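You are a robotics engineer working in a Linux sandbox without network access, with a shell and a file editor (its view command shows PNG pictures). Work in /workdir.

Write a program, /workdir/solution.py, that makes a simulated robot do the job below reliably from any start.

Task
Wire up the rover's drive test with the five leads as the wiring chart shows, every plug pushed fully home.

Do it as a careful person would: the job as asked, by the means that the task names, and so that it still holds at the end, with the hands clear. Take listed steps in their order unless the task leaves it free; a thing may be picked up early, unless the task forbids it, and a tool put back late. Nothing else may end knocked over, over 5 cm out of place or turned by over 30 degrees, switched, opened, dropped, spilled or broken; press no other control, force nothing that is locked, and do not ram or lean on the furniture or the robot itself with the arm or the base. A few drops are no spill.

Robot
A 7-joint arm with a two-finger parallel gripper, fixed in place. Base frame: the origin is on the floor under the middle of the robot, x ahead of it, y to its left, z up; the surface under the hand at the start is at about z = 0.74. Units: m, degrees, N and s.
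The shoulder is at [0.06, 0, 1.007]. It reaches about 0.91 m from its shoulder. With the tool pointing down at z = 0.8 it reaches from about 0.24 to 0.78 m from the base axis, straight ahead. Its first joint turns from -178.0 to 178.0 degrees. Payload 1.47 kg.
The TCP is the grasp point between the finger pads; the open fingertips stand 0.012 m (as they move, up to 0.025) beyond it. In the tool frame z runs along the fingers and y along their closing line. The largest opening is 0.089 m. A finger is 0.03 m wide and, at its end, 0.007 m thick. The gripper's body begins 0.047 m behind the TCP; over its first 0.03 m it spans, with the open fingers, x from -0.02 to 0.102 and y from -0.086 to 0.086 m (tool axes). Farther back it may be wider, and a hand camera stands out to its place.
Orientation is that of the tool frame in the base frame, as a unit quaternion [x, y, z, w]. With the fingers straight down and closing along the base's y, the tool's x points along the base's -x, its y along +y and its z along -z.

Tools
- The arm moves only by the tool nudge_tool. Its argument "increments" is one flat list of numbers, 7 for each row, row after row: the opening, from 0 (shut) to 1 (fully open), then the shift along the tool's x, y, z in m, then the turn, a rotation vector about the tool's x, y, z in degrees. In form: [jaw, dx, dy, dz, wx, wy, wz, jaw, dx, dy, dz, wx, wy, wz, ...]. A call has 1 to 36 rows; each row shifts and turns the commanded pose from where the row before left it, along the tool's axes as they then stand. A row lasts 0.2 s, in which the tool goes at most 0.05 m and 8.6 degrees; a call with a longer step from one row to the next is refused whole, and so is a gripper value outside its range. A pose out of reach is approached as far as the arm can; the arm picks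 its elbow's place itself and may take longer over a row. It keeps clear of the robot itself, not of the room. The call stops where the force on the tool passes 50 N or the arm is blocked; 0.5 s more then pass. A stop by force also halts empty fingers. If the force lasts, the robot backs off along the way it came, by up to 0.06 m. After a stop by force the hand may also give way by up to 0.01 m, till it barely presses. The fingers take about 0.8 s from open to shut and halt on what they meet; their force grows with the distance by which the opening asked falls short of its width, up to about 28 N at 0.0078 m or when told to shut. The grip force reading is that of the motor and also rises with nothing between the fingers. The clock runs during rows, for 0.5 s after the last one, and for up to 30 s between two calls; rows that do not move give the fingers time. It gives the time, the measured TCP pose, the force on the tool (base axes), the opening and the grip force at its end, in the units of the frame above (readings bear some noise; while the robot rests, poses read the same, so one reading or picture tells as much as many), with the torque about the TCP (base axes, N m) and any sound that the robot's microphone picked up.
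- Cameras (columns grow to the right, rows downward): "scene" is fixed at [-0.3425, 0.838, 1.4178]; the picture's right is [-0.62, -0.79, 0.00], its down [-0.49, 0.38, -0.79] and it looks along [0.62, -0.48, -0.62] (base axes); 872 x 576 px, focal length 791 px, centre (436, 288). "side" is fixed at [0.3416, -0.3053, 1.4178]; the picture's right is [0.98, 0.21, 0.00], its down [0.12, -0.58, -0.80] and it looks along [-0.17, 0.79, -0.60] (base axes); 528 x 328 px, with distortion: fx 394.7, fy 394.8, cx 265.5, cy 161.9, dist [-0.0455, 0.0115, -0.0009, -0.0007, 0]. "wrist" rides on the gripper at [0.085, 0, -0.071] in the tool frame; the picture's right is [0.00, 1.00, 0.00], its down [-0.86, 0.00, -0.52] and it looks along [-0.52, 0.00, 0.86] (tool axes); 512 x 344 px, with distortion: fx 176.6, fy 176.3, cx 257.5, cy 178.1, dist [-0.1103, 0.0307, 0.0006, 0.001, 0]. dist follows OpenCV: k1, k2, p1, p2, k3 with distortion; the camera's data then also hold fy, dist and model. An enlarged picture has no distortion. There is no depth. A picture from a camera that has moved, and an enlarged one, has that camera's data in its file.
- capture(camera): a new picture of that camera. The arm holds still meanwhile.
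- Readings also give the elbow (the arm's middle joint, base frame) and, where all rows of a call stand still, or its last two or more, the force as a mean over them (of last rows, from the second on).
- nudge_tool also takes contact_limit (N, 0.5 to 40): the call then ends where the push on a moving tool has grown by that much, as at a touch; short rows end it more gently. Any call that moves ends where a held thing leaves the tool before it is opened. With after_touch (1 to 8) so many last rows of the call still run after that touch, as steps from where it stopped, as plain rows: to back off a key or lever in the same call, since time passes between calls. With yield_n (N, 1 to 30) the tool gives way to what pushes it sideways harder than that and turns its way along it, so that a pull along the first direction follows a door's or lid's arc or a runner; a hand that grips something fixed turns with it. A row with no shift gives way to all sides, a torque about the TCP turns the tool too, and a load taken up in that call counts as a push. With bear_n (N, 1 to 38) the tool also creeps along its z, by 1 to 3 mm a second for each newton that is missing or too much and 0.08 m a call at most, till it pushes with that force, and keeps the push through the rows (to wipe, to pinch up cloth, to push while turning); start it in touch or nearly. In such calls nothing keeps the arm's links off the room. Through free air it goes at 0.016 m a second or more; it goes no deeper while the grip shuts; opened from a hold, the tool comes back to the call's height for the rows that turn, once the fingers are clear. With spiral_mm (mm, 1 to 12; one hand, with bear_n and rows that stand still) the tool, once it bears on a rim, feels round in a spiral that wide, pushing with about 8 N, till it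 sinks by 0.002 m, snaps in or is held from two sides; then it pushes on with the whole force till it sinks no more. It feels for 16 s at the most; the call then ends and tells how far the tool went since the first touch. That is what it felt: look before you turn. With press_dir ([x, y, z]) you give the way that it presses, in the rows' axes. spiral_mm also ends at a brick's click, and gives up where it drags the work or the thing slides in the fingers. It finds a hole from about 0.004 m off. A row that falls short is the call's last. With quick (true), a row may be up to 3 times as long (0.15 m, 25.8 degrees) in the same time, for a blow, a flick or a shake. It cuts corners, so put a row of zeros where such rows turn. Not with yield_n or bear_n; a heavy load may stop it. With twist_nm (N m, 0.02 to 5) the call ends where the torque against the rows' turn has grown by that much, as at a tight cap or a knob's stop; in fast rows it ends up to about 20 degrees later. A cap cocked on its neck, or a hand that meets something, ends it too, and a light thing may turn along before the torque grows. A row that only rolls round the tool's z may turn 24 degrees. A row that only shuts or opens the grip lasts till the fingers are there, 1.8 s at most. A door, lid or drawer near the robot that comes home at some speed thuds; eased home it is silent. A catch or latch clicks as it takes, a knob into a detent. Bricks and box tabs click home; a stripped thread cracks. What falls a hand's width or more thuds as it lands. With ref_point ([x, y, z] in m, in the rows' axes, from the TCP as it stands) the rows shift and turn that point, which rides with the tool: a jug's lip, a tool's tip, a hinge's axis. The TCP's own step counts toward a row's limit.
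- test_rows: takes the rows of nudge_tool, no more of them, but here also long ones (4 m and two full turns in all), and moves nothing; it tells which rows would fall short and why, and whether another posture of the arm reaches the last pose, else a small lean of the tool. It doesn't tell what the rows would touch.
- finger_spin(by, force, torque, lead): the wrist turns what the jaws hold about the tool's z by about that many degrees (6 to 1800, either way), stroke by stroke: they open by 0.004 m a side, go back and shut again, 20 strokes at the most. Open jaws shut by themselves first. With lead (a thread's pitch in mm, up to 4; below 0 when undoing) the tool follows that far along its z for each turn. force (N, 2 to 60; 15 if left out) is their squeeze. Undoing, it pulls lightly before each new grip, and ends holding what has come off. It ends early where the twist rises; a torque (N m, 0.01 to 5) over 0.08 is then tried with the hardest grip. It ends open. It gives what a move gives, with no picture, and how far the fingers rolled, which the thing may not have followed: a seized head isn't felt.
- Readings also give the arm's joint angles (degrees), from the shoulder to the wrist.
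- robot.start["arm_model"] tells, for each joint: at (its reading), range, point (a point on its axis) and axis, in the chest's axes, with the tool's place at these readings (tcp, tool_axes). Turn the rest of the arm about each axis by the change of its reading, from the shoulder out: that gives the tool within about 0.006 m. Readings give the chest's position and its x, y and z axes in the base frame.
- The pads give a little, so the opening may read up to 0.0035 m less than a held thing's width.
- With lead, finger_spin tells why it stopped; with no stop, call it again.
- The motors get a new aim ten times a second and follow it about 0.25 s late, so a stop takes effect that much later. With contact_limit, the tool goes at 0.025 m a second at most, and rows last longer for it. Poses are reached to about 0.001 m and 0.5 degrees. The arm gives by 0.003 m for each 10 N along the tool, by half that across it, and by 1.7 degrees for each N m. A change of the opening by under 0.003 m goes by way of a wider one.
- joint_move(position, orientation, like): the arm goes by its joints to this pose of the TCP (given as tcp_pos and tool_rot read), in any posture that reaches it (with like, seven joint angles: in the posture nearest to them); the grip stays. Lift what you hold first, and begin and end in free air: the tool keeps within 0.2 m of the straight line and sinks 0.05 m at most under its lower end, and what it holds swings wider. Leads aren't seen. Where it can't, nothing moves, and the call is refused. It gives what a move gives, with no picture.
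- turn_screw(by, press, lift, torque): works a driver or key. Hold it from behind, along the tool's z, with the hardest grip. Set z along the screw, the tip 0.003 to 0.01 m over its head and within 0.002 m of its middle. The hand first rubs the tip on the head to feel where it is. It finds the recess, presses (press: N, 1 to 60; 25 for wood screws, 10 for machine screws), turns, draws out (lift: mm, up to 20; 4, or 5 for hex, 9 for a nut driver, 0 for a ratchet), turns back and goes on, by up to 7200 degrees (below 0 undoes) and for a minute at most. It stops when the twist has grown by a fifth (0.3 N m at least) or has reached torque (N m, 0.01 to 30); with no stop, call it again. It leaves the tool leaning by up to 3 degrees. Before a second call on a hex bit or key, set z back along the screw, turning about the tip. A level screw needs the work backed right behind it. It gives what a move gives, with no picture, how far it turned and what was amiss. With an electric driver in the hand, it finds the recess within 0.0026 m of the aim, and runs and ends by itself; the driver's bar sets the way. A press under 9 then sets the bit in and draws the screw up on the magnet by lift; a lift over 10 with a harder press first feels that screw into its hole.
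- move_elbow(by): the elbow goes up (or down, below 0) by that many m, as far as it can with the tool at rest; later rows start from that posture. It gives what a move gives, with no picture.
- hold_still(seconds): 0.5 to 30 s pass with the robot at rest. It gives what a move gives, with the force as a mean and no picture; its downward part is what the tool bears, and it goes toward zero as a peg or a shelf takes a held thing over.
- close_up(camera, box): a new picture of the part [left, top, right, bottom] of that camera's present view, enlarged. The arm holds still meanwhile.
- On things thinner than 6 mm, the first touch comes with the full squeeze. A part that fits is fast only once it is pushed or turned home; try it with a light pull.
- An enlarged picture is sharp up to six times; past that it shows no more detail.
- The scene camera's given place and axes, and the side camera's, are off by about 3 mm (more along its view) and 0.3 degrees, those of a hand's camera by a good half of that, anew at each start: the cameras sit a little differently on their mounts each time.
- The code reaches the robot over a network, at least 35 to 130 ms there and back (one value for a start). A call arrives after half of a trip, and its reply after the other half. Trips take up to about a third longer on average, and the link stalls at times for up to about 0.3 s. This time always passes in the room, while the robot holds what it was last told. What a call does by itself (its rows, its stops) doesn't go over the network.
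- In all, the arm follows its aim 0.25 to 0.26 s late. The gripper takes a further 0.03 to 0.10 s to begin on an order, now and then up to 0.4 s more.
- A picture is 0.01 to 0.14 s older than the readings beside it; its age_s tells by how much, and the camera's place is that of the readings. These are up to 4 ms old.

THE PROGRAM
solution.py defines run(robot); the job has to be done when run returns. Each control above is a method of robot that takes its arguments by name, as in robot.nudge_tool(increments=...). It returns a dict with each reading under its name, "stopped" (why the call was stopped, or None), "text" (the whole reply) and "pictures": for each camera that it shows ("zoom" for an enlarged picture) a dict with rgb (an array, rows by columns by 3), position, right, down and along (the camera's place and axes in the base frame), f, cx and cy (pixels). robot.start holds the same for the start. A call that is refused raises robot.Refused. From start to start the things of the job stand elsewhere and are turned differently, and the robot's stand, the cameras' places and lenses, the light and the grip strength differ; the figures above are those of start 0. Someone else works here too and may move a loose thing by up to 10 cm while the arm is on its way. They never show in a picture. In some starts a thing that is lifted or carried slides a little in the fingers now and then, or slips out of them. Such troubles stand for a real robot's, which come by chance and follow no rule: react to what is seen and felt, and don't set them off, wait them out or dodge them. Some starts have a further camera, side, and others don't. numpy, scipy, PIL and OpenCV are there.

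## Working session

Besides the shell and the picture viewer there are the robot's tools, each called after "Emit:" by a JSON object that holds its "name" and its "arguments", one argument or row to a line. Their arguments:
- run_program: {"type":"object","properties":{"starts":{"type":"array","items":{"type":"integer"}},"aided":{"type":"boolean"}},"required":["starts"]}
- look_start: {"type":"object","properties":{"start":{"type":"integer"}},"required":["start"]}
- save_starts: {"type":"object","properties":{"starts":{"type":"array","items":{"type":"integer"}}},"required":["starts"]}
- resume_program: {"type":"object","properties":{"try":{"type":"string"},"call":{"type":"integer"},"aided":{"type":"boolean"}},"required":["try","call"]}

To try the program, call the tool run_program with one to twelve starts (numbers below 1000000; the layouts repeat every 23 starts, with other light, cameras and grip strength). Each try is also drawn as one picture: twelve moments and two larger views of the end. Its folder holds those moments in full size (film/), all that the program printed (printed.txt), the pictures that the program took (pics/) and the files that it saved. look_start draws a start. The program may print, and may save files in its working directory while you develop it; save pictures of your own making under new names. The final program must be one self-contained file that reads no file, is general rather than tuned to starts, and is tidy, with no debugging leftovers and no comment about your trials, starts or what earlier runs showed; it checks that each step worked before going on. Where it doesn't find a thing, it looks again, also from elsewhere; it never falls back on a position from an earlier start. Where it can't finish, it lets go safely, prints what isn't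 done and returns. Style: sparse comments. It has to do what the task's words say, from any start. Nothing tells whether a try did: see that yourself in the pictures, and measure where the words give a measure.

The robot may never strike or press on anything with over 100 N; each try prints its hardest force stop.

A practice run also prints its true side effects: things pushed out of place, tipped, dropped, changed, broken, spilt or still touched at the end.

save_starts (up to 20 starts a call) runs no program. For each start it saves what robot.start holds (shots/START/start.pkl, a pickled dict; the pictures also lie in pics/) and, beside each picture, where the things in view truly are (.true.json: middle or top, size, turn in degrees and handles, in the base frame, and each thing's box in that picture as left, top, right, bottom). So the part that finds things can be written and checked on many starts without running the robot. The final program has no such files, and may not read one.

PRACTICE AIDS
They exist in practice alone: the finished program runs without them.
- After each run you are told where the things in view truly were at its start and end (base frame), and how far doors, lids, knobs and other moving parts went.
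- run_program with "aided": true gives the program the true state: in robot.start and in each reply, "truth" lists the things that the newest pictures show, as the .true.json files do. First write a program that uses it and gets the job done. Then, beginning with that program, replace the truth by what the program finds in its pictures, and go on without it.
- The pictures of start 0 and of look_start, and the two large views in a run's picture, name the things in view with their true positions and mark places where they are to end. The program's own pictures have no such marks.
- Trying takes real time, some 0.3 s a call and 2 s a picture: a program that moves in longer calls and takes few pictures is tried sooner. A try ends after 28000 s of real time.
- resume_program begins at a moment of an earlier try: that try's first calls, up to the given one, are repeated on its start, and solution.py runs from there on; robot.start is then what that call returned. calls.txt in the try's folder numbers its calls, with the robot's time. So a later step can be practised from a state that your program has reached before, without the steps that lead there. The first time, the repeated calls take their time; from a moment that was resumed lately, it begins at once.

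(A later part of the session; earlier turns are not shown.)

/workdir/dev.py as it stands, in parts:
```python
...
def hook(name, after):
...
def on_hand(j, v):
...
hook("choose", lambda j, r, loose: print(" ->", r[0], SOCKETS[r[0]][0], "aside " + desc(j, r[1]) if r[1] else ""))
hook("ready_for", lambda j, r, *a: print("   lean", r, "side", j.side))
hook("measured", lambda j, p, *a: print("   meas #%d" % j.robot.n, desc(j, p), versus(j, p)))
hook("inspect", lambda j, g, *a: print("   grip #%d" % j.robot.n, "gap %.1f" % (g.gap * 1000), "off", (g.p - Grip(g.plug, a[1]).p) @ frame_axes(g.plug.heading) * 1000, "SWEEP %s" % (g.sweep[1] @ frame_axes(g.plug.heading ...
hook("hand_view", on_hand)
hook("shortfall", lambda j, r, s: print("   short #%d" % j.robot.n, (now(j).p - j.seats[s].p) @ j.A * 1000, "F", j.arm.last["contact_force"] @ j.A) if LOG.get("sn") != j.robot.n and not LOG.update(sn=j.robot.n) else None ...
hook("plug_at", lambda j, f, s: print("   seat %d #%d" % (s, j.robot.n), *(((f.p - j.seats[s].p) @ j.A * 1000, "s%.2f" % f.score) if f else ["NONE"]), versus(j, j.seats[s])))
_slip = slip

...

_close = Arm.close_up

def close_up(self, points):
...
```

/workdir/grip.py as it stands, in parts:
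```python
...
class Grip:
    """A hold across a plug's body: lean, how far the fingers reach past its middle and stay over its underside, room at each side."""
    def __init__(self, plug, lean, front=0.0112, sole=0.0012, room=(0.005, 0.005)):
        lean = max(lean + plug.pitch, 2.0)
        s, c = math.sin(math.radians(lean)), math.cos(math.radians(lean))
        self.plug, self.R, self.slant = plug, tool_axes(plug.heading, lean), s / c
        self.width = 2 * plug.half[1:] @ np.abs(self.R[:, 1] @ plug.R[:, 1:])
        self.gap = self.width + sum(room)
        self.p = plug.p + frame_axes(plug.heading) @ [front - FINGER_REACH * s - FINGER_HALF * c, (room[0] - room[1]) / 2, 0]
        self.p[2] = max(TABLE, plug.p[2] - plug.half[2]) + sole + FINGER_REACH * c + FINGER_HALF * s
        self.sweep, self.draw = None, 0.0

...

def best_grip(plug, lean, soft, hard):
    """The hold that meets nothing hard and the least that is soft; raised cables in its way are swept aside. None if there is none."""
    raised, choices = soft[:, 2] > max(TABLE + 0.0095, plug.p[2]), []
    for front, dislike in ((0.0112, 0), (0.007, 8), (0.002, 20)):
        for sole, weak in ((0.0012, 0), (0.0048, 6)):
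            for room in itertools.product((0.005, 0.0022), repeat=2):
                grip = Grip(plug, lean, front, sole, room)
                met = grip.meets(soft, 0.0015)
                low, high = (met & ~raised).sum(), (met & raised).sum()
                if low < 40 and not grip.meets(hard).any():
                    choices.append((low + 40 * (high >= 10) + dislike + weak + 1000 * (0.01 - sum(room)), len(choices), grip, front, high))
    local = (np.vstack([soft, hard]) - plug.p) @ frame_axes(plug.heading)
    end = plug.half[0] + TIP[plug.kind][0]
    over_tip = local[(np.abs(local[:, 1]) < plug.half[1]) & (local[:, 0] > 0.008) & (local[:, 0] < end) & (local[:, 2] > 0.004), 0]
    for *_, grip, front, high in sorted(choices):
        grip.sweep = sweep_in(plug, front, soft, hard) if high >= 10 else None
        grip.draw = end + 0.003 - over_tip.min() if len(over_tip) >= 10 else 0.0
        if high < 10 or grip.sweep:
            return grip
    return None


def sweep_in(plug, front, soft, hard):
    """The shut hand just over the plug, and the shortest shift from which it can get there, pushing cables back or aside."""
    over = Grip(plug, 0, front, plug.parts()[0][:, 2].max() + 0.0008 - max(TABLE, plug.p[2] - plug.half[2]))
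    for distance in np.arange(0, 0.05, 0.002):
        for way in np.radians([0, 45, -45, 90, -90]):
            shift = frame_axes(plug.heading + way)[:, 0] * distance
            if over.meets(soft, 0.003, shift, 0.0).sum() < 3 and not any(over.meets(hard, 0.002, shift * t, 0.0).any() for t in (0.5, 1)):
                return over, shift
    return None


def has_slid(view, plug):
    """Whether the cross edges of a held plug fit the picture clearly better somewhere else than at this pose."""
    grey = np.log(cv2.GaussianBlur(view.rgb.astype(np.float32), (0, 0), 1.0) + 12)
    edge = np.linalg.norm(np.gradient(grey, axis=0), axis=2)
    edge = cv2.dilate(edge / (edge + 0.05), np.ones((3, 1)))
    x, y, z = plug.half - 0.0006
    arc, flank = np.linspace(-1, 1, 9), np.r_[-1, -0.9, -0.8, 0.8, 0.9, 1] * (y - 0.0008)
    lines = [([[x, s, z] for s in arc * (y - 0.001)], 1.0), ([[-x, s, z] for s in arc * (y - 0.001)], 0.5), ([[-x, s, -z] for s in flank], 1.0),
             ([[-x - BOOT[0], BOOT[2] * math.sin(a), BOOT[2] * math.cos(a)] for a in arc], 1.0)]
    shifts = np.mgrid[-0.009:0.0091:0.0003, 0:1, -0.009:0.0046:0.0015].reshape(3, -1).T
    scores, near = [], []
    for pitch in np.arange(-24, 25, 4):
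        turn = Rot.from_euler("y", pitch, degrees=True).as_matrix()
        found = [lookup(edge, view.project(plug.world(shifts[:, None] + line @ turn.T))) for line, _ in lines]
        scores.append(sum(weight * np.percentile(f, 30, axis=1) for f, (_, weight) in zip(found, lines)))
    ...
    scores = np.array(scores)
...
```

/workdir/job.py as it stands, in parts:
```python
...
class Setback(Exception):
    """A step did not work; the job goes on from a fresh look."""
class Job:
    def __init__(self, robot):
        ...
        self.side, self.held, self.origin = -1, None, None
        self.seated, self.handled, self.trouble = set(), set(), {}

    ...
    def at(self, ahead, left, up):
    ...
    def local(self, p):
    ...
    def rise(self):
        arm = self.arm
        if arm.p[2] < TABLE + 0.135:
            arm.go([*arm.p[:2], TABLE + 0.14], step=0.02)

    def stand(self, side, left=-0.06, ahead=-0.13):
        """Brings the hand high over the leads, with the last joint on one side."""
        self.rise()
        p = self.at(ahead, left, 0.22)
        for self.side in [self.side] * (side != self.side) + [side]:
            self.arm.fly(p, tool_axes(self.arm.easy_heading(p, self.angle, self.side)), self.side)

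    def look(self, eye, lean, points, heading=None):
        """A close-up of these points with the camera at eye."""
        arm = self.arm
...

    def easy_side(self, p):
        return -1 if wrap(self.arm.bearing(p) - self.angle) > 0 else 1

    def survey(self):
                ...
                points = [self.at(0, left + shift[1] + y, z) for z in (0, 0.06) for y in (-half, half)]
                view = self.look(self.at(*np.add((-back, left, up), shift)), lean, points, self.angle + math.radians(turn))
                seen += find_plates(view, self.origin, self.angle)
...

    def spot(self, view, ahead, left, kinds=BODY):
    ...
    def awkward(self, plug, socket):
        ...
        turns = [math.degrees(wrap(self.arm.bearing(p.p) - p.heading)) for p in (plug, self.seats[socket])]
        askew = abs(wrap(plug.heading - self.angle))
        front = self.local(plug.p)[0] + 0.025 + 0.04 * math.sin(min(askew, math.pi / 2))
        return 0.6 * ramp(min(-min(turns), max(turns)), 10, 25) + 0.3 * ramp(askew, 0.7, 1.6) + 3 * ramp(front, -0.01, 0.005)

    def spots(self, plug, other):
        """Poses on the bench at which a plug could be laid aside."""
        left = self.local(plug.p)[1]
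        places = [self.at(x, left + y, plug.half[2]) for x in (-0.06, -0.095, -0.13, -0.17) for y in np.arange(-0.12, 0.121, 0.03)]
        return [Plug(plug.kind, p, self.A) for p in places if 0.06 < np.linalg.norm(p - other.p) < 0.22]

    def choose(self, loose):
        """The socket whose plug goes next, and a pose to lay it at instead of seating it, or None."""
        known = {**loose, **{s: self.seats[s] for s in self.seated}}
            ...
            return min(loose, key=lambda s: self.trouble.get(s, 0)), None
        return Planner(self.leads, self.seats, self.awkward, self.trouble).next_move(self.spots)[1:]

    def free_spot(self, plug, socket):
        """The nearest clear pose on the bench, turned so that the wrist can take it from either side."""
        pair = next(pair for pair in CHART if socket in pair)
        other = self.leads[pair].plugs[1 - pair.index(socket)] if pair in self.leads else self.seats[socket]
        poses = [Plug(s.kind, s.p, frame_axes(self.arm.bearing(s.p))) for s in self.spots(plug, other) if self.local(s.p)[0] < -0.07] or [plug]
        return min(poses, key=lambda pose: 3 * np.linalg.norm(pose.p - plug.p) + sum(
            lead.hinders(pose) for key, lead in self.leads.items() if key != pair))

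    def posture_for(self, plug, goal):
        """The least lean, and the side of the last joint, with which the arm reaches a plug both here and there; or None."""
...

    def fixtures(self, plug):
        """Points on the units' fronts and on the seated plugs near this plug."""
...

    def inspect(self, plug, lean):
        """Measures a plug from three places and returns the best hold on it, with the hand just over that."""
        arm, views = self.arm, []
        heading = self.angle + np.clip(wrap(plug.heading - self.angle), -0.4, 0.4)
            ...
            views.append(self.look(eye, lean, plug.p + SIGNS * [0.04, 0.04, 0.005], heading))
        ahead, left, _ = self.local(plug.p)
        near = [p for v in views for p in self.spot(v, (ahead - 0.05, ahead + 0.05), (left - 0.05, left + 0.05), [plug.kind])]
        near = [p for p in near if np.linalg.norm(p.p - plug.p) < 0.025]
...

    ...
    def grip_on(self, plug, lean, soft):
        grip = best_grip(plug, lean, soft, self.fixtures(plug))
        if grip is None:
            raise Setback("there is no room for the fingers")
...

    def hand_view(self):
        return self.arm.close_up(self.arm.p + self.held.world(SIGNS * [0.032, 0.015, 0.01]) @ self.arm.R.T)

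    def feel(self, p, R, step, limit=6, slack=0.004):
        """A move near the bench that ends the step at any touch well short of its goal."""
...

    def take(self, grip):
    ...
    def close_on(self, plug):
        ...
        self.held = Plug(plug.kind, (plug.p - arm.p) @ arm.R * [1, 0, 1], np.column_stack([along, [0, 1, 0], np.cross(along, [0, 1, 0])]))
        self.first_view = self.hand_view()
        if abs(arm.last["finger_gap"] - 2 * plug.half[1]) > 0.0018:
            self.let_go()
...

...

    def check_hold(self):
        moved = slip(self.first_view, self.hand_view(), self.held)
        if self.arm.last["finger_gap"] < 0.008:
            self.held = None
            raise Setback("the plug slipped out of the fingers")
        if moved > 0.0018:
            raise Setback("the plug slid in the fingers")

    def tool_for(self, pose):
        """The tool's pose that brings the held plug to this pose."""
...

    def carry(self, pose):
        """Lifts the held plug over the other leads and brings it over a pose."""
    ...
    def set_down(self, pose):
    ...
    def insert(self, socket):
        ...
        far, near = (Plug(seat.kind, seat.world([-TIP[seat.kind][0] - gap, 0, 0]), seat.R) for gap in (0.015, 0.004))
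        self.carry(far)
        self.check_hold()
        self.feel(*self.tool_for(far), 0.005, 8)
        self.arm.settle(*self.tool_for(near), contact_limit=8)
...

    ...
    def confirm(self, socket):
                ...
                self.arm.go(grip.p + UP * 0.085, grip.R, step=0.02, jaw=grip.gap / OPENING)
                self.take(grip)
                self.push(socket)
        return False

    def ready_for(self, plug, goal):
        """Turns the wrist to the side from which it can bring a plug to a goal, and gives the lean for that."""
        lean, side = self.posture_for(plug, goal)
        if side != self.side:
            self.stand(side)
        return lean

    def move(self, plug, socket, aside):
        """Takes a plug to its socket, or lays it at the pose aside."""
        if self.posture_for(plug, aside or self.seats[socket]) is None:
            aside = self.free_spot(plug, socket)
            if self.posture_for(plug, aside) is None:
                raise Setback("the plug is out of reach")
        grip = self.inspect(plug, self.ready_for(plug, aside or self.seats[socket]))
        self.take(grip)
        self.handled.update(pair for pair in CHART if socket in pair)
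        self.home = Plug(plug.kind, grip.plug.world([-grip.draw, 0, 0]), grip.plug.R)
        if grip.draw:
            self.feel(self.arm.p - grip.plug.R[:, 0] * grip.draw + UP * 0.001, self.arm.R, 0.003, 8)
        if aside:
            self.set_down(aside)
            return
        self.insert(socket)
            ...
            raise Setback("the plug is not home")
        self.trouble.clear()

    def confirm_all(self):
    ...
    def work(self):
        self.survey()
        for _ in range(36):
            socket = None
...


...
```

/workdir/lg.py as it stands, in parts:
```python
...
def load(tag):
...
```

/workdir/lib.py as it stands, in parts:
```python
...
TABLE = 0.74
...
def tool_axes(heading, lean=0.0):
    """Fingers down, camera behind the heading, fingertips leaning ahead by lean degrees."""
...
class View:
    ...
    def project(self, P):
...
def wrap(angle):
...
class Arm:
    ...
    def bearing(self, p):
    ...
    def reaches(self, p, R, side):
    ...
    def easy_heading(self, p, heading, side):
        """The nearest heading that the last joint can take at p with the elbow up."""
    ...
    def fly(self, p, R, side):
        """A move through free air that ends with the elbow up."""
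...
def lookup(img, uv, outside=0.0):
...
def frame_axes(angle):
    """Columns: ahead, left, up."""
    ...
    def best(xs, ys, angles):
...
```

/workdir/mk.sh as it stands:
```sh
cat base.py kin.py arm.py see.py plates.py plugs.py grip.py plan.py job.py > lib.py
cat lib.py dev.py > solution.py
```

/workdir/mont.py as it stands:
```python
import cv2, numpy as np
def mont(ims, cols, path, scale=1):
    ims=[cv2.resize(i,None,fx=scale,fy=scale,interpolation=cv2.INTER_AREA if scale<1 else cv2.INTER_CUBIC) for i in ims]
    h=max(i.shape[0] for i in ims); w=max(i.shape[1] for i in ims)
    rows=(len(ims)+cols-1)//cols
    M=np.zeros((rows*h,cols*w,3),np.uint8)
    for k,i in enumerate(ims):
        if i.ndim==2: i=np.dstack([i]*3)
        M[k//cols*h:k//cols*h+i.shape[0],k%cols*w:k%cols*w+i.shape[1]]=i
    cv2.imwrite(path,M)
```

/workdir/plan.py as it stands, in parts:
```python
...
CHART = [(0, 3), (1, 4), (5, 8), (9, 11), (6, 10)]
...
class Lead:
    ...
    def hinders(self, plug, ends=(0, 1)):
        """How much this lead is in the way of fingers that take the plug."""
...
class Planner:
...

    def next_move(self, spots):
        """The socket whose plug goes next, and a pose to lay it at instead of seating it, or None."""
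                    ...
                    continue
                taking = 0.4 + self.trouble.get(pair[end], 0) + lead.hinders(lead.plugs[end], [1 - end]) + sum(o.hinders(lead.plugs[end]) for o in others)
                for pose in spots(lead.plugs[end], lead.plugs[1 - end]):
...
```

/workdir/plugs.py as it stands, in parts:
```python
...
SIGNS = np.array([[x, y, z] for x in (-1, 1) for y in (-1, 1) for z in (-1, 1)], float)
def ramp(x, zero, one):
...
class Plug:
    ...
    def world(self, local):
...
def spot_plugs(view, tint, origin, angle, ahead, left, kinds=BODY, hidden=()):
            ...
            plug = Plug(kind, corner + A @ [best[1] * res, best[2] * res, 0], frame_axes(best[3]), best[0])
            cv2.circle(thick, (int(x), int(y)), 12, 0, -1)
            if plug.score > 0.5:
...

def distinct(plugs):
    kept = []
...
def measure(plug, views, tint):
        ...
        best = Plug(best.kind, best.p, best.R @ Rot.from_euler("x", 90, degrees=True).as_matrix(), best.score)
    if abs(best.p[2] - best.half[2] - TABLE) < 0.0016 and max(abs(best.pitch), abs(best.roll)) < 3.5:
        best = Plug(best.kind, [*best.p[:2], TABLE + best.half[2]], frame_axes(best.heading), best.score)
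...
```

View /workdir/v/a.png

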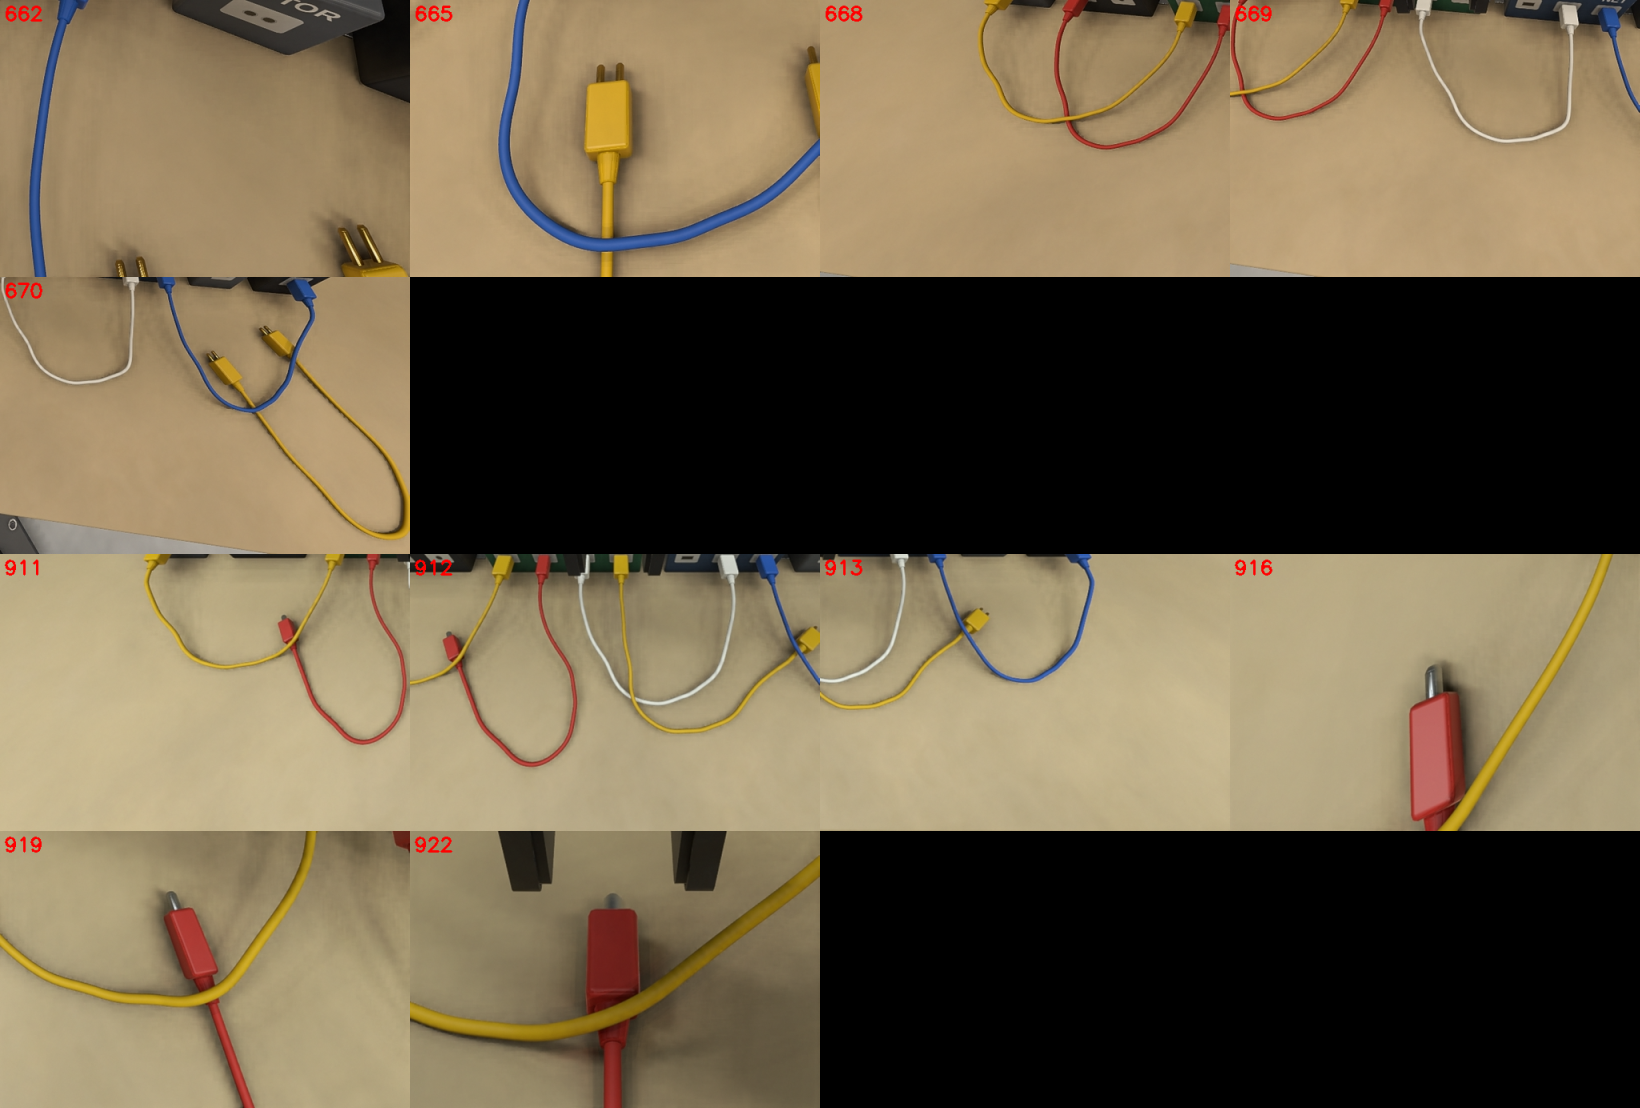

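```bash
cd /workdir && cat > ed.py <<'EOF'
def sub(f,a,b):
    s=open(f).read(); assert s.count(a)==1,(f,s.count(a),a); open(f,'w').write(s.replace(a,b))
def cut(f,a,b,new=''):
    s=open(f).read(); i=s.index(a); j=s.index(b,i) if b else len(s); open(f,'w').write(s[:i]+new+s[j:])
EOF
python3 - <<'EOF'
from ed import *
cut('grip.py','\n\ndef has_slid(',None)
sub('grip.py','self.sweep, self.draw = None, 0.0','self.front, self.sweep, self.draw = front, None, 0.0')
sub('grip.py','def best_grip(plug, lean, soft, hard):','def best_grip(plug, lean, steepest, soft, hard):')
sub('grip.py','((0.0112, 0), (0.007, 8), (0.002, 20))','((0.0112, 0), (0.007, 8), (0.002, 20), (0.019, 50), (0.026, 55))')
sub('grip.py','len(choices), grip, front, high))','len(choices), grip, high))')
sub('grip.py','for *_, grip, front, high in','for *_, grip, high in')
sub('grip.py','sweep_in(plug, front, soft, hard) if','sweep_in(plug, steepest, grip.front, soft, hard) if')
sub('grip.py','def sweep_in(plug, front,','def sweep_in(plug, lean, front,')
sub('grip.py','Grip(plug, 0, front,','Grip(plug, lean, front,')
sub('plugs.py','''            cv2.circle(thick''','''            turned = Plug(kind, plug.p, frame_axes(best[3] + math.pi), plug.score)
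            if cable_behind(turned, view, colours[kind]) > cable_behind(plug, view, colours[kind]) + 0.4:
                plug = turned
            cv2.circle(thick''')
sub('plugs.py','''def distinct(''','''def cable_behind(plug, view, colour):
    """The share of the first stretch behind a plug in which its cable shows."""
    back, fan = np.meshgrid(np.arange(0.028, 0.052, 0.002), np.linspace(-1, 1, 15))
    points = plug.world(np.dstack([-back, fan * (0.4 * back - 0.008), np.full_like(back, -0.002)]))
    return (lookup(colour, view.project(points)) > 0.5).any(0).mean()


def distinct(''')
sub('plugs.py','abs(best.roll)) < 3.5','abs(best.roll)) < 5')
sub('plan.py','def next_move(self, spots):','def next_move(self, spots, laid_aside):')
sub('plan.py','taking = 0.4 + self.trouble.get(pair[end], 0) + lead.hinders(lead.plugs[end], [1 - end]) + sum(o.hinders(lead.plugs[end]) for o in others)',
 'taking = 0.4 + 0.6 * laid_aside.count(pair[end]) + self.trouble.get(pair[end], 0)\n                taking += lead.hinders(lead.plugs[end], [1 - end]) + sum(o.hinders(lead.plugs[end]) for o in others)')
J='job.py'
sub(J,'self.seated, self.handled, self.trouble = set(), set(), {}','self.seated, self.handled, self.trouble, self.laid_aside = set(), set(), {}, []')
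sub(J,'next_move(self.spots)','next_move(self.spots, self.laid_aside)')
cut(J,'    def look(self','    def easy_side','''    def look(self, eye, lean, heading, points):
        """A close-up of these points from eye(lean, heading), leaning further where the arm needs it."""
        arm = self.arm
        for lean in range(lean, 33, 4):
            for _ in range(3):
                heading = arm.easy_heading(eye(lean, heading) - tool_axes(heading, lean) @ arm.mount[0], heading, self.side)
            R = tool_axes(heading, lean)
            p = eye(lean, heading) - R @ arm.mount[0]
            if arm.reaches(p, R, self.side):
                break
        self.rise()
        arm.fly(p, R, self.side)
        return arm.close_up(points)

    def look_down(self, target, across, heading, size):
        def eye(lean, heading):
            return target + frame_axes(heading) @ [-0.2 * math.tan(math.radians(lean + 4)), across, 0.2]
        return self.look(eye, 8, heading, target + SIGNS * [size, size, 0.005])

''')
sub(J,'''        if arm.p[2] < TABLE + 0.135:''','''        if arm.p[2] < TABLE + 0.11:''')
sub(J,'view = self.look(self.at(*np.add((-back, left, up), shift)), lean, points, self.angle + math.radians(turn))','view = self.look(lambda *_: self.at(*np.add((-back, left, up), shift)), lean, self.angle + math.radians(turn), points)')
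sub(J,'''        self.rise()
        view = self.look(seat.world([-0.035, 0, 0.19]), 12, seat.world(SIGNS * 0.025))
''','''        view = self.look_down(seat.p, 0, self.angle, 0.025)
''')
cut(J,'        askew = abs(','    def choose','''        askew = abs(wrap(plug.heading - self.angle))
        front = self.local(plug.p)[0] + 0.017 + 0.048 * math.sin(min(askew, math.pi / 2))
        return 0.6 * ramp(min(-min(turns), max(turns)), 20, 32) + 0.3 * ramp(askew, 0.9, 1.6) + 2 * ramp(front, -0.006, 0.004)

    def spots(self, plug, other):
        """Poses on the bench at which a plug could be laid aside, turned so that the wrist can take it from either side."""
        left = self.local(plug.p)[1]
        places = [self.at(x, left + y, plug.half[2]) for x in (-0.07, -0.1, -0.135, -0.17) for y in np.arange(-0.12, 0.121, 0.03)]
        places = [p for p in places if 0.06 < np.linalg.norm(p - other.p) < 0.22 and -0.42 < self.local(p)[1] < 0.31]
        return [Plug(plug.kind, p, frame_axes(self.angle + 0.4 * wrap(self.arm.bearing(p) - self.angle))) for p in places]

''')
cut(J,'    def free_spot','    def posture_for','''    def free_spot(self, plug, socket):
        """The nearest pose on the bench that is clear of the leads."""
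        pair = next(pair for pair in CHART if socket in pair)
        other = self.leads[pair].plugs[1 - pair.index(socket)] if pair in self.leads else self.seats[socket]
        poses = [pose for pose in self.spots(plug, other) if self.posture_for(plug, pose, [self.side])] or [plug]
        return min(poses, key=lambda pose: 3 * abs(np.linalg.norm(pose.p - plug.p) - 0.04) + sum(
            lead.hinders(pose) for key, lead in self.leads.items() if key != pair))

''')
cut(J,'    def posture_for','    def fixtures','''    def posture_for(self, plug, goal, sides=None):
        """The least lean, and the side of the last joint, with which the arm reaches a plug both here and there; or None."""
        for lean in (8, 12, 16, 20, 24):
            grips = [Grip(plug, lean), Grip(goal, lean)]
            first = -1 if sum(wrap(self.arm.bearing(g.p) - g.plug.heading) for g in grips) > 0 else 1
            for side in sides or (first, -first):
                if all(self.arm.reaches(g.p, g.R, side) for g in grips):
                    return lean, side
        return None

''')
cut(J,'        arm, views = self.arm, []','        ahead, left, _ = self.local(plug.p)\n        near','''        arm = self.arm
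        heading = self.angle + np.clip(wrap(plug.heading - self.angle), -0.4, 0.4)
        first = math.copysign(0.075, (arm.p - plug.p) @ self.A[:, 1])
        views = [self.look_down(plug.p, across, heading, 0.04) for across in (first, -first)]
''')
sub(J,'''        grip = best_grip(plug, lean, soft, self.fixtures(plug))
''','''        upright = Grip(plug, 2)
        grip = best_grip(plug, lean, 2 if self.arm.reaches(upright.p, upright.R, self.side) else lean, soft, self.fixtures(plug))
''')
cut(J,'    def hand_view','    def feel')
sub(J,'''        self.first_view = self.hand_view()
''','')
cut(J,'    def check_hold','    def tool_for','''    def check_hold(self):
        if self.arm.last["finger_gap"] < 0.008:
            self.held = None
            raise Setback("the plug slipped out of the fingers")

''')
sub(J,'''        self.carry(far)
        self.check_hold()
''','''        self.carry(far)
''')
cut(J,'    def ready_for','        self.take(grip)\n        self.handled','''    def ready_for(self, plug, goal):
        """Turns the wrist to the side from which it can bring a plug to a goal, and gives the lean for that."""
        posture = self.posture_for(plug, goal)
        if posture is None:
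            raise Setback("the plug is out of reach")
        if posture[1] != self.side:
            self.stand(posture[1])
        return posture[0]

    def move(self, plug, socket, aside):
        """Takes a plug to its socket, or lays it at the pose aside."""
        if self.posture_for(plug, aside or self.seats[socket]) is None:
            self.ready_for(plug, plug)
            aside = self.free_spot(plug, socket)
        grip = self.inspect(plug, self.ready_for(plug, aside or self.seats[socket]))
        if grip.front > grip.plug.half[0]:
            aside = aside or self.free_spot(plug, socket)
''')
sub(J,'''            self.set_down(aside)
''','''            self.laid_aside.append(socket)
            self.set_down(aside)
''')
sub(J,'''        self.trouble.clear()
''','''        self.trouble, self.laid_aside = {}, []
''')
D='dev.py'
cut(D,'_slip = slip','_close = Arm')
sub(D,'hook("hand_view", on_hand)','''_push = Job.push


def push(self, socket):
    on_hand(self, self.arm.close_up(self.arm.p + self.held.world(SIGNS * [0.032, 0.015, 0.01]) @ self.arm.R.T))
    return _push(self, socket)


Job.push = push
''')
sub(D,'hook("ready_for", lambda j, r, *a: print("   lean", r, "side", j.side))','hook("ready_for", lambda j, r, *a: print("   lean", r, "side", j.side))\nhook("close_on", lambda j, r, *a: print("   closed #%d gap %.1f" % (j.robot.n, j.arm.last["finger_gap"] * 1000), j.arm.q[[2, 3, 6]]))')
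sub(D,'[-700:]','[-400:]')
sub(J,'for _ in range(36):','for _ in range(24):')
EOF
sh mk.sh && python3 -c "import solution" && python3 - <<'EOF'
import sys; sys.path.insert(0,'/workdir')
from lg import *
j,V=load('012_start1'); j.seated={0,3,1,4,5,8,9,11}
for p in j.spot(V[670],(-.33,0),(-.58,-.08)): print(p.kind,j.local(p.p)*1000,math.degrees(wrap(p.heading-j.angle)),round(p.score,2))
EOF
```

```text
motor [-123.5 -302.8    7. ] 27.018849088776992 0.83
motor [ -82.9 -381.9    7. ] 31.018849088777 0.66
```

Emit:
{"name": "run_program", "arguments": {
  "starts": [2,0,1,3],
  "aided": true
}}

```text
start 2: the program ran to its end; ended at 764 s after 565 calls; force stops 0; side effects: none; picture: runs/013_start2/film.png
truly, at the start (base frame, m): yellow motor lead middle [0.138, 0.623, 0.743]; yellow motor plug middle [0.192, 0.722, 0.746], turned -52.0 degrees; yellow motor plug middle [0.247, 0.651, 0.746], turned -52.0 degrees; red power lead middle [0.265, 0.491, 0.743]; red power plug middle [0.328, 0.581, 0.746], turned -58.0 degrees; red power plug middle [0.377, 0.505, 0.746], turned -58.0 degrees; white data lead middle [0.3, 0.399, 0.744]; white data plug middle [0.313, 0.511, 0.747], turned -30.0 degrees; white data plug middle [0.392, 0.462, 0.746], turned -31.0 degrees; blue network lead middle [0.403, 0.264, 0.743]; blue network plug middle [0.477, 0.351, 0.746], turned -64.0 degrees; blue network plug middle [0.517, 0.27, 0.746], turned -64.0 degrees; yellow motor lead middle [0.535, 0.157, 0.743]; yellow motor plug middle [0.617, 0.233, 0.746], turned -71.0 degrees; yellow motor plug middle [0.647, 0.148, 0.746], turned -71.0 degrees
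truly, at the end (base frame, m): yellow motor lead middle [0.25, 0.581, 0.759]; yellow motor plug middle [0.234, 0.722, 0.772], turned -45.0 degrees; yellow motor plug middle [0.39, 0.566, 0.772], turned -45.0 degrees; red power lead middle [0.295, 0.526, 0.753]; red power plug middle [0.298, 0.657, 0.772], turned -45.0 degrees; red power plug middle [0.422, 0.532, 0.77], turned -45.0 degrees; white data lead middle [0.44, 0.375, 0.755]; white data plug middle [0.375, 0.519, 0.753], turned 13.0 degrees; white data plug middle [0.577, 0.379, 0.772], turned -45.0 degrees; blue network lead middle [0.6, 0.221, 0.756]; blue network plug middle [0.611, 0.347, 0.772], turned -45.0 degrees; blue network plug middle [0.734, 0.225, 0.772], turned -45.0 degrees; yellow motor lead middle [0.526, 0.32, 0.761]; yellow motor plug middle [0.488, 0.468, 0.772], turned -45.0 degrees; yellow motor plug middle [0.669, 0.287, 0.772], turned -45.0 degrees; wiring chart middle [0.64, 0.71, 0.873], turned -32.0 degrees
om for the fingers
CONTROLLER DATA: there is no room for the fingers
CONTROLLER DATA: there is no room for the fingers
CONTROLLER DATA: there is no room for the fingers
CONTROLLER DATA: there is no room for the fingers
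CONTROLLER DATA: there is no room for the fingers
CONTROLLER DATA: there is no room for the fingers
CONTROLLER DATA: there is no room for the fingers
Not plugged in: CONTROLLER DATA

start 0: the program ran to its end; ended at 756 s after 512 calls; force stops 0; side effects: none; picture: runs/013_start0/film.png
truly, at the start (base frame, m): yellow motor lead middle [0.031, 0.386, 0.739]; yellow motor plug middle [0.023, 0.497, 0.746], turned -20.0 degrees; yellow motor plug middle [0.108, 0.467, 0.747], turned -20.0 degrees; red power lead middle [0.082, 0.436, 0.743]; red power plug middle [0.154, 0.522, 0.746], turned -64.0 degrees; red power plug middle [0.194, 0.441, 0.746], turned -64.0 degrees; white data lead middle [0.222, 0.345, 0.744]; white data plug middle [0.26, 0.449, 0.746], turned -43.0 degrees; white data plug middle [0.326, 0.388, 0.746], turned -45.0 degrees; blue network lead middle [0.285, 0.327, 0.743]; blue network plug middle [0.311, 0.437, 0.746], turned -36.0 degrees; blue network plug middle [0.383, 0.384, 0.746], turned -36.0 degrees; yellow motor lead middle [0.339, 0.196, 0.743]; yellow motor plug middle [0.359, 0.306, 0.746], turned -34.0 degrees; yellow motor plug middle [0.434, 0.256, 0.746], turned -34.0 degrees
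truly, at the end (base frame, m): yellow motor lead middle [0.108, 0.583, 0.755]; yellow motor plug middle [0.092, 0.722, 0.772], turned -45.0 degrees; yellow motor plug middle [0.249, 0.566, 0.772], turned -45.0 degrees; red power lead middle [0.152, 0.528, 0.756]; red power plug middle [0.157, 0.657, 0.772], turned -45.0 degrees; red power plug middle [0.281, 0.533, 0.772], turned -45.0 degrees; white data lead middle [0.309, 0.371, 0.754]; white data plug middle [0.313, 0.5, 0.772], turned -45.0 degrees; white data plug middle [0.435, 0.379, 0.772], turned -45.0 degrees; blue network lead middle [0.459, 0.222, 0.756]; blue network plug middle [0.469, 0.348, 0.773], turned -45.0 degrees; blue network plug middle [0.592, 0.224, 0.772], turned -45.0 degrees; yellow motor lead middle [0.383, 0.322, 0.757]; yellow motor plug middle [0.346, 0.468, 0.772], turned -45.0 degrees; yellow motor plug middle [0.527, 0.287, 0.772], turned -45.0 degrees; wiring chart middle [0.519, 0.634, 0.873], turned -55.0 degrees
LEFT motor: the tip did not enter
All ten plugs are home.

start 1: the program ran to its end; ended at 662 s after 461 calls; force stops 0; side effects: none; picture: runs/013_start1/film.png
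truly, at the start (base frame, m): yellow motor lead middle [0.161, 0.469, 0.743]; yellow motor plug middle [0.211, 0.569, 0.746], turned -50.0 degrees; yellow motor plug middle [0.269, 0.5, 0.746], turned -50.0 degrees; red power lead middle [0.298, 0.315, 0.743]; red power plug middle [0.303, 0.427, 0.746], turned -29.0 degrees; red power plug middle [0.384, 0.386, 0.746], turned -24.0 degrees; white data lead middle [0.365, 0.222, 0.744]; white data plug middle [0.396, 0.332, 0.746], turned -37.0 degrees; white data plug middle [0.459, 0.276, 0.746], turned -37.0 degrees; blue network lead middle [0.399, 0.234, 0.743]; blue network plug middle [0.458, 0.332, 0.746], turned -54.0 degrees; blue network plug middle [0.509, 0.258, 0.746], turned -53.0 degrees; yellow motor lead middle [0.624, 0.008, 0.743]; yellow motor plug middle [0.61, 0.12, 0.746], turned -17.0 degrees; yellow motor plug middle [0.697, 0.094, 0.746], turned -17.0 degrees
truly, at the end (base frame, m): yellow motor lead middle [0.286, 0.475, 0.759]; yellow motor plug middle [0.269, 0.616, 0.772], turned -45.0 degrees; yellow motor plug middle [0.426, 0.46, 0.772], turned -45.0 degrees; red power lead middle [0.329, 0.422, 0.756]; red power plug middle [0.334, 0.551, 0.772], turned -45.0 degrees; red power plug middle [0.458, 0.427, 0.772], turned -45.0 degrees; white data lead middle [0.493, 0.26, 0.756]; white data plug middle [0.49, 0.394, 0.772], turned -45.0 degrees; white data plug middle [0.612, 0.273, 0.772], turned -45.0 degrees; blue network lead middle [0.633, 0.119, 0.754]; blue network plug middle [0.646, 0.241, 0.772], turned -45.0 degrees; blue network plug middle [0.769, 0.118, 0.772], turned -45.0 degrees; yellow motor lead middle [0.559, 0.215, 0.761]; yellow motor plug middle [0.523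, 0.362, 0.772], turned -45.0 degrees; yellow motor plug middle [0.704, 0.181, 0.772], turned -45.0 degrees; wiring chart middle [0.601, 0.582, 0.873], turned -48.0 degrees
All ten plugs are home.

start 3: the program ran to its end; ended at 1138 s after 792 calls; force stops 0; side effects: none; picture: runs/013_start3/film.png
truly, at the start (base frame, m): yellow motor lead middle [0.068, 0.486, 0.739]; yellow motor plug middle [0.115, 0.588, 0.746], turned -48.0 degrees; yellow motor plug middle [0.175, 0.521, 0.746], turned -48.0 degrees; red power lead middle [0.238, 0.505, 0.746]; red power plug middle [0.207, 0.618, 0.746], turned -17.0 degrees; red power plug middle [0.293, 0.592, 0.746], turned -17.0 degrees; white data lead middle [0.26, 0.486, 0.743]; white data plug middle [0.349, 0.554, 0.746], turned -76.0 degrees; white data plug middle [0.371, 0.467, 0.746], turned -76.0 degrees; blue network lead middle [0.395, 0.309, 0.743]; blue network plug middle [0.41, 0.422, 0.746], turned -31.0 degrees; blue network plug middle [0.487, 0.376, 0.746], turned -31.0 degrees; yellow motor lead middle [0.539, 0.182, 0.743]; yellow motor plug middle [0.55, 0.294, 0.746], turned -29.0 degrees; yellow motor plug middle [0.628, 0.25, 0.746], turned -29.0 degrees
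truly, at the end (base frame, m): yellow motor lead middle [0.258, 0.534, 0.754]; yellow motor plug middle [0.281, 0.603, 0.747], turned -47.0 degrees; yellow motor plug middle [0.319, 0.636, 0.771], turned -44.0 degrees; red power lead middle [0.234, 0.591, 0.758]; red power plug middle [0.227, 0.728, 0.772], turned -45.0 degrees; red power plug middle [0.352, 0.604, 0.772], turned -46.0 degrees; white data lead middle [0.378, 0.443, 0.756]; white data plug middle [0.384, 0.571, 0.772], turned -45.0 degrees; white data plug middle [0.506, 0.449, 0.772], turned -45.0 degrees; blue network lead middle [0.533, 0.288, 0.756]; blue network plug middle [0.54, 0.418, 0.772], turned -45.0 degrees; blue network plug middle [0.663, 0.295, 0.772], turned -45.0 degrees; yellow motor lead middle [0.452, 0.392, 0.762]; yellow motor plug middle [0.417, 0.539, 0.772], turned -45.0 degrees; yellow motor plug middle [0.598, 0.358, 0.772], turned -45.0 degrees; wiring chart middle [0.647, 0.683, 0.873], turned -26.0 degrees
Not plugged in: LEFT motor
```

```bash
cd /workdir && cat > brief.sh <<'EOF'
# compact view of a run's log
python3 - "$@" <<'PY'
import sys,glob,re
for tag in sys.argv[1:]:
    d=sorted(glob.glob('/workdir/runs/*'+tag))[-1]; out=''
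    for l in open(d+'/dev.txt'):
        l=l.rstrip()
        if l.startswith('#'): n=l.split()[0]
        elif l.startswith(' -> '):
            w=l.split(); out+=' | '+n+' '+w[1]+('P' if 'aside' in l else '')
        elif 'SWEEP' in l or 'DRAW' in l: out+=' '+('SWEEP' if 'SWEEP' in l else '')+('DRAW' if 'DRAW' in l else '')
        elif ' pop ' in l or 'thud' in l: out+=' POP' if ' pop ' in l else ' THUD'
        elif 'refused' in l: out+=' ref'
        elif 'NONE' in l: out+=' NONE'+l.split()[1]
        elif l.startswith('   hand'):
            m=re.search(r'true-est \[([^\]]*)\] yaw (\S+) tilt (\S+)',l)
            if m:
                e=[float(x) for x in m[1].split()]
                if max(abs(e[0])/1.6,abs(e[1]),abs(e[2]))>1.3 or abs(float(m[3])-90)>3: out+=' ERR%s,%s'%(e,m[3])
        elif l and l[0] not in ' s': out+=' <'+l.split(': ')[-1][:46]+'>'
    print(tag,out,'\n')
PY
EOF
sh brief.sh 013_start0 013_start1 013_start2 013_start3; grep -B12 "did not enter" runs/013_start0/dev.txt | cut -c1-170; grep "^#\|->" runs/013_start3/dev.txt | cut -c1-200
```

```text
013_start0  | #34 3P | #64 0 <the tip did not enter> | #102 1 | #137 0 | #173 3 | #207 5 | #242 6 | #281 8 | #318 10 | #350 4 | #385 11 | #420 9P | #448 9 ERR[-0.1, 0.2, 1.0],86 <All ten plugs are home.> 

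013_start1  | #34 3 | #68 8 | #108 1 | #146 5 | #186 10 | #222 11 | #257 9 | #294 0 | #321 0 | #359 4 | #396 6 SWEEP <All ten plugs are home.> 

013_start2  | #34 9 | #73 11 | #113 0 | #153 8 | #193 4 | #233 5P <the plug's outline does not fit> | #246 5P <there is no room for the fingers> | #257 6 | #298 5P <the plug's outline does not fit> | #311 5P SWEEP <the hand met something on its way> | #331 10 | #367 5P <there is no room for the fingers> | #380 5P <there is no room for the fingers> | #391 3 | #431 5P <there is no room for the fingers> | #444 5P <there is no room for the fingers> | #455 1 | #490 5P <there is no room for the fingers> | #503 5P <there is no room for the fingers> | #514 5 <there is no room for the fingers> | #525 5 <there is no room for the fingers> | #536 5 <there is no room for the fingers> | #547 5 <there is no room for the fingers> | #558 5 <there is no room for the fingers> <CONTROLLER DATA> 

013_start3  | #34 1 | #71 5 | #109 4 | #147 11 | #196 9 | #232 8 | #281 6 | #318 3 | #357 0P | #387 0 | #416 0 | #443 0 | #468 0 | #495 0 | #519 0 | #546 0 | #573 0 | #600 0 | #626 0 | #653 0 | #680 0 | #707 0 | #734 0 | #758 10 <LEFT motor> 

    #56 nudge_tool stopped in row 9: the force on the tool changed by as much a None [-0.1, -0.1, 0.2]
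#64 t92 over 0:(-222,210,43,0.82) 3:(-72,164,19,0.82) 6:(-119,-189,11,0.83) 10:(-102,-277,11,0.82) 1:(-110,106,-29,0.78) 4:(-141,22,-21,0.78) 5:(-86,-19,3,0.87) 8:(-82,-1
 -> 0 LEFT motor 
   lean 8 side -1
   meas #70 motor [-223.7  209.9    6.5] y46 p0 r0 s1.00 true-est [-0.6 -0.4 -0.5] yaw 0 tilt 90 z [0.74, 0.753]
   meas #73 motor [-223.7  210.     6.5] y46 p0 r0 s1.00 true-est [-0.7 -0.4 -0.5] yaw 0 tilt 90 z [0.74, 0.753]
   grip #73 gap 27.0 off [0. 0. 0.]  
   closed #81 gap 17.3 [   6.6  126.6 -168.1]
   hand #89 gap 16.7 F [ 0.5 -0.4 -0.8] q [  -3.7   64.5 -133. ] true-est [-0.4 -0.3  0.7] yaw -0 tilt 90 z [0.765, 0.778]
   short #89 [-14.3   0.1  -0.7] F [ 0.5 -0.4 -0.8]
    #90 nudge_tool stopped in row 13: the force on the tool changed by as much  None [-0.2, -1.2, -0.5]
   short #90 [-8.2  0.2  0.2] F [-1.  -0.7 -0.5]
LEFT motor: the tip did not enter
#34 t41 over 0:(-192,181,-5,0.81) 3:(-198,92,-5,0.81) 6:(-93,-331,19,0.80) 10:(-69,-418,19,0.80) 1:(-105,138,27,0.79) 4:(-63,59,27,0.80) 5:(-49,-8,-29,0.82) 8:(-96,-85,-29,0.84) 9:(-102,-144,11,0.81) 
 -> 1 BATTERY OUT 
#71 t97 over 0:(-193,183,-5,0.82) 3:(-185,114,3,0.73) 6:(-93,-333,11,0.81) 10:(-69,-417,19,0.79) 4:(-62,65,-13,0.81) 5:(-49,-7,-29,0.84) 8:(-95,-85,-29,0.86) 9:(-102,-144,11,0.79) 11:(-80,-231,11,0.79
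 -> 5 CONTROLLER DATA 
#109 t145 over 0:(-193,182,-5,0.82) 3:(-186,113,3,0.73) 6:(-94,-331,19,0.81) 10:(-69,-420,11,0.79) 4:(-62,65,-13,0.81) 8:(-95,-87,-21,0.88) 9:(-102,-144,11,0.79) 11:(-81,-231,11,0.79)
 -> 4 CONTROLLER POWER 
#147 t193 over 0:(-193,183,-5,0.82) 3:(-184,114,3,0.82) 6:(-93,-330,19,0.80) 10:(-69,-417,19,0.79) 8:(-94,-87,-21,0.87) 9:(-102,-143,11,0.79) 11:(-81,-231,11,0.79)
 -> 11 SCANNER NET 
#196 t276 over 0:(-193,183,-5,0.85) 3:(-184,114,3,0.85) 6:(-92,-333,11,0.83) 10:(-70,-417,19,0.64) 8:(-94,-87,-21,0.85) 9:(-100,-160,67,0.80)
 -> 9 COMPUTER NET 
#232 t326 over 0:(-193,181,-5,0.82) 3:(-184,113,3,0.82) 6:(-94,-331,19,0.81) 10:(-70,-417,19,0.63) 8:(-95,-87,-21,0.85)
 -> 8 COMPUTER DATA 2 
#281 t402 over 0:(-193,183,-5,0.85) 3:(-184,114,3,0.85) 6:(-92,-333,11,0.83) 10:(-69,-417,19,0.65)
 -> 6 CONTROLLER B 
#318 t458 over 0:(-192,181,-5,0.82) 3:(-184,113,3,0.82) 10:(-75,-346,-61,0.88)
 -> 3 CONTROLLER A 
#357 t517 over 0:(-182,199,67,0.85) 10:(-75,-346,-61,0.86)
 -> 0 LEFT motor aside motor [-70.  109.4   6.5] y11 p0 r0 s0.00
#387 t566 over 0:(-69,110,11,0.83) 10:(-75,-346,-61,0.89)
 -> 0 LEFT motor 
#416 t612 over 0:(-99,142,11,0.83) 10:(-75,-345,-61,0.86)
 -> 0 LEFT motor 
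#443 t651 over 0:(-67,113,11,0.84) 10:(-75,-346,-61,0.86)
 -> 0 LEFT motor 
#468 t686 over 0:(-96,145,11,0.84) 10:(-75,-346,-61,0.87)
 -> 0 LEFT motor 
#495 t724 over 0:(-68,116,11,0.84) 10:(-75,-346,-61,0.87)
 -> 0 LEFT motor 
#519 t760 over 0:(-96,92,11,0.85) 10:(-75,-346,-61,0.86)
 -> 0 LEFT motor 
#546 t797 over 0:(-69,123,11,0.84) 10:(-75,-346,-61,0.86)
 -> 0 LEFT motor 
#573 t834 over 0:(-98,94,11,0.84) 10:(-75,-345,-61,0.87)
 -> 0 LEFT motor 
#600 t873 over 0:(-69,125,11,0.85) 10:(-75,-346,-61,0.87)
 -> 0 LEFT motor 
#626 t909 over 0:(-97,97,11,0.85) 10:(-75,-346,-61,0.86)
 -> 0 LEFT motor 
#653 t944 over 0:(-69,128,11,0.84) 10:(-75,-346,-61,0.87)
 -> 0 LEFT motor 
#680 t981 over 0:(-98,99,11,0.84) 10:(-75,-346,-61,0.87)
 -> 0 LEFT motor 
#707 t1019 over 0:(-69,130,11,0.84) 10:(-75,-346,-61,0.87)
 -> 0 LEFT motor 
#734 t1056 over 0:(-99,102,11,0.84) 10:(-75,-346,-61,0.86)
 -> 0 LEFT motor 
#758 t1091 over 0:(-63,74,-5,0.76) 10:(-76,-344,-61,0.87)
 -> 10 RIGHT motor 
```

```bash
cd /workdir && grep -A14 "^#193" runs/013_start2/dev.txt | cut -c1-200; grep "^#153" runs/013_start2/dev.txt;  grep -A8 "^#246\|^#311\|^#558" runs/013_start2/dev.txt | cut -c1-170;  python3 pics.py 013_start2 151-152,191-192,196-204,231-232,559-570 4 0.8
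```

```text
#193 t270 over 3:(-54,231,3,0.81) 6:(-88,-327,-29,0.84) 10:(-127,-407,-29,0.76) 1:(-46,123,-13,0.77) 4:(-65,36,-13,0.79) 5:(-105,73,67,0.87)
 -> 4 CONTROLLER POWER 
   lean 8 side -1
   meas #201 power [-65.8  36.5   6.5] y-13 p0 r0 s1.00 true-est [-1.1 -0.  -0.5] yaw 0 tilt 90 z [0.74, 0.753]
   meas #204 power [-65.8  36.5   6.5] y-13 p0 r0 s1.00 true-est [-1.1 -0.  -0.5] yaw 0 tilt 90 z [0.74, 0.753]
   grip #204 gap 23.0 off [0. 0. 0.]  
   closed #212 gap 12.7 [   0.1  106.4 -146.5]
   hand #221 gap 12.7 F [-0.4 -0.  -0.8] q [   3.9   97.6 -164.7] true-est [-0.4  0.4  0.7] yaw -0 tilt 91 z [0.766, 0.779]
   short #221 [-13.6   0.5   0.3] F [-0.4 -0.  -0.8]
    #222 nudge_tool stopped in row 22: the force on the tool changed by as much  snap [-0.4, -0.5, -2.3]
   short #222 [-0.4  0.7 -0.5] F [-0.6 -0.1 -2.3]
   seat 4 #228 [ 0.   0.2 -0. ] s1.00 true-est [-0.6  0.2  0. ] yaw 0 tilt 91 z [0.765, 0.779]
#233 t324 over 3:(-54,231,3,0.82) 6:(-88,-327,-29,0.84) 10:(-128,-407,-29,0.72) 1:(-45,124,3,0.80) 5:(-49,48,59,0.77)
 -> 5 CONTROLLER DATA aside data [-70.  -71.6   6.5] y1 p0 r0 s0.00
   lean 8 side 1
#153 t209 over 3:(-54,231,3,0.82) 6:(-88,-327,-29,0.83) 10:(-127,-407,-29,0.72) 1:(-47,123,-13,0.79) 4:(-66,36,-13,0.80) 5:(-106,88,19,0.85) 8:(-84,-5,11,0.86)
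#246 t343 over 3:(-54,231,3,0.81) 6:(-88,-327,-29,0.84) 10:(-127,-407,-29,0.76) 1:(-45,124,3,0.78) 5:(-52,47,59,0.76)
 -> 5 CONTROLLER DATA aside data [-70.  -73.    6.5] y1 p0 r0 s0.00
   lean 8 side 1
   meas #252 data [-56.3  44.   18.2] y53 p-21 r41 s0.78 true-est [ 0.1  1.4 -1.4] yaw 6 tilt 66 z [0.74, 0.774]
CONTROLLER DATA: there is no room for the fingers
#257 t354 over 3:(-54,230,3,0.81) 6:(-88,-327,-29,0.84) 10:(-127,-407,-29,0.76) 1:(-45,124,3,0.79) 5:(-52,47,59,0.76)
 -> 6 CONTROLLER B 
   lean 8 side -1
   meas #265 motor [ -88.7 -325.7    6.5] y-26 p0 r0 s1.00 true-est [-0.9  0.1 -0.5] yaw -0 tilt 90 z [0.74, 0.753]
--
#311 t438 over 3:(-54,231,3,0.81) 10:(-109,-363,-77,0.84) 1:(-45,124,3,0.79) 5:(-52,47,59,0.76)
 -> 5 CONTROLLER DATA aside data [-100.   -43.     6.5] y2 p0 r0 s0.00
   lean 8 side 1
   meas #317 data [-56.5  44.3  16.4] y54 p-24 r-15 s0.67 true-est [-0.1  1.1  0.4] yaw 5 tilt 66 z [0.74, 0.774]
   meas #320 data [-56.5  44.4  16.4] y53 p-24 r-14 s0.64 true-est [-0.1  1.   0.4] yaw 6 tilt 66 z [0.74, 0.774]
   grip #320 gap 27.1 off [-0.   1.4  3.6] SWEEP [0. 0. 0.] 
CONTROLLER DATA: the hand met something on its way
#331 t464 over 3:(-54,231,3,0.81) 10:(-109,-363,-77,0.84) 1:(-45,124,3,0.79) 5:(-53,46,59,0.77)
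 -> 10 RIGHT motor 
--
#558 t754 over 5:(-56,48,59,0.76)
 -> 5 CONTROLLER DATA 
   lean 8 side 1
   meas #564 data [-57.5  47.8  12.3] y54 p-21 r-9 s0.75 true-est [0.2 0.9 0.5] yaw 4 tilt 68 z [0.737, 0.768]
CONTROLLER DATA: there is no room for the fingers
Not plugged in: CONTROLLER DATA
```

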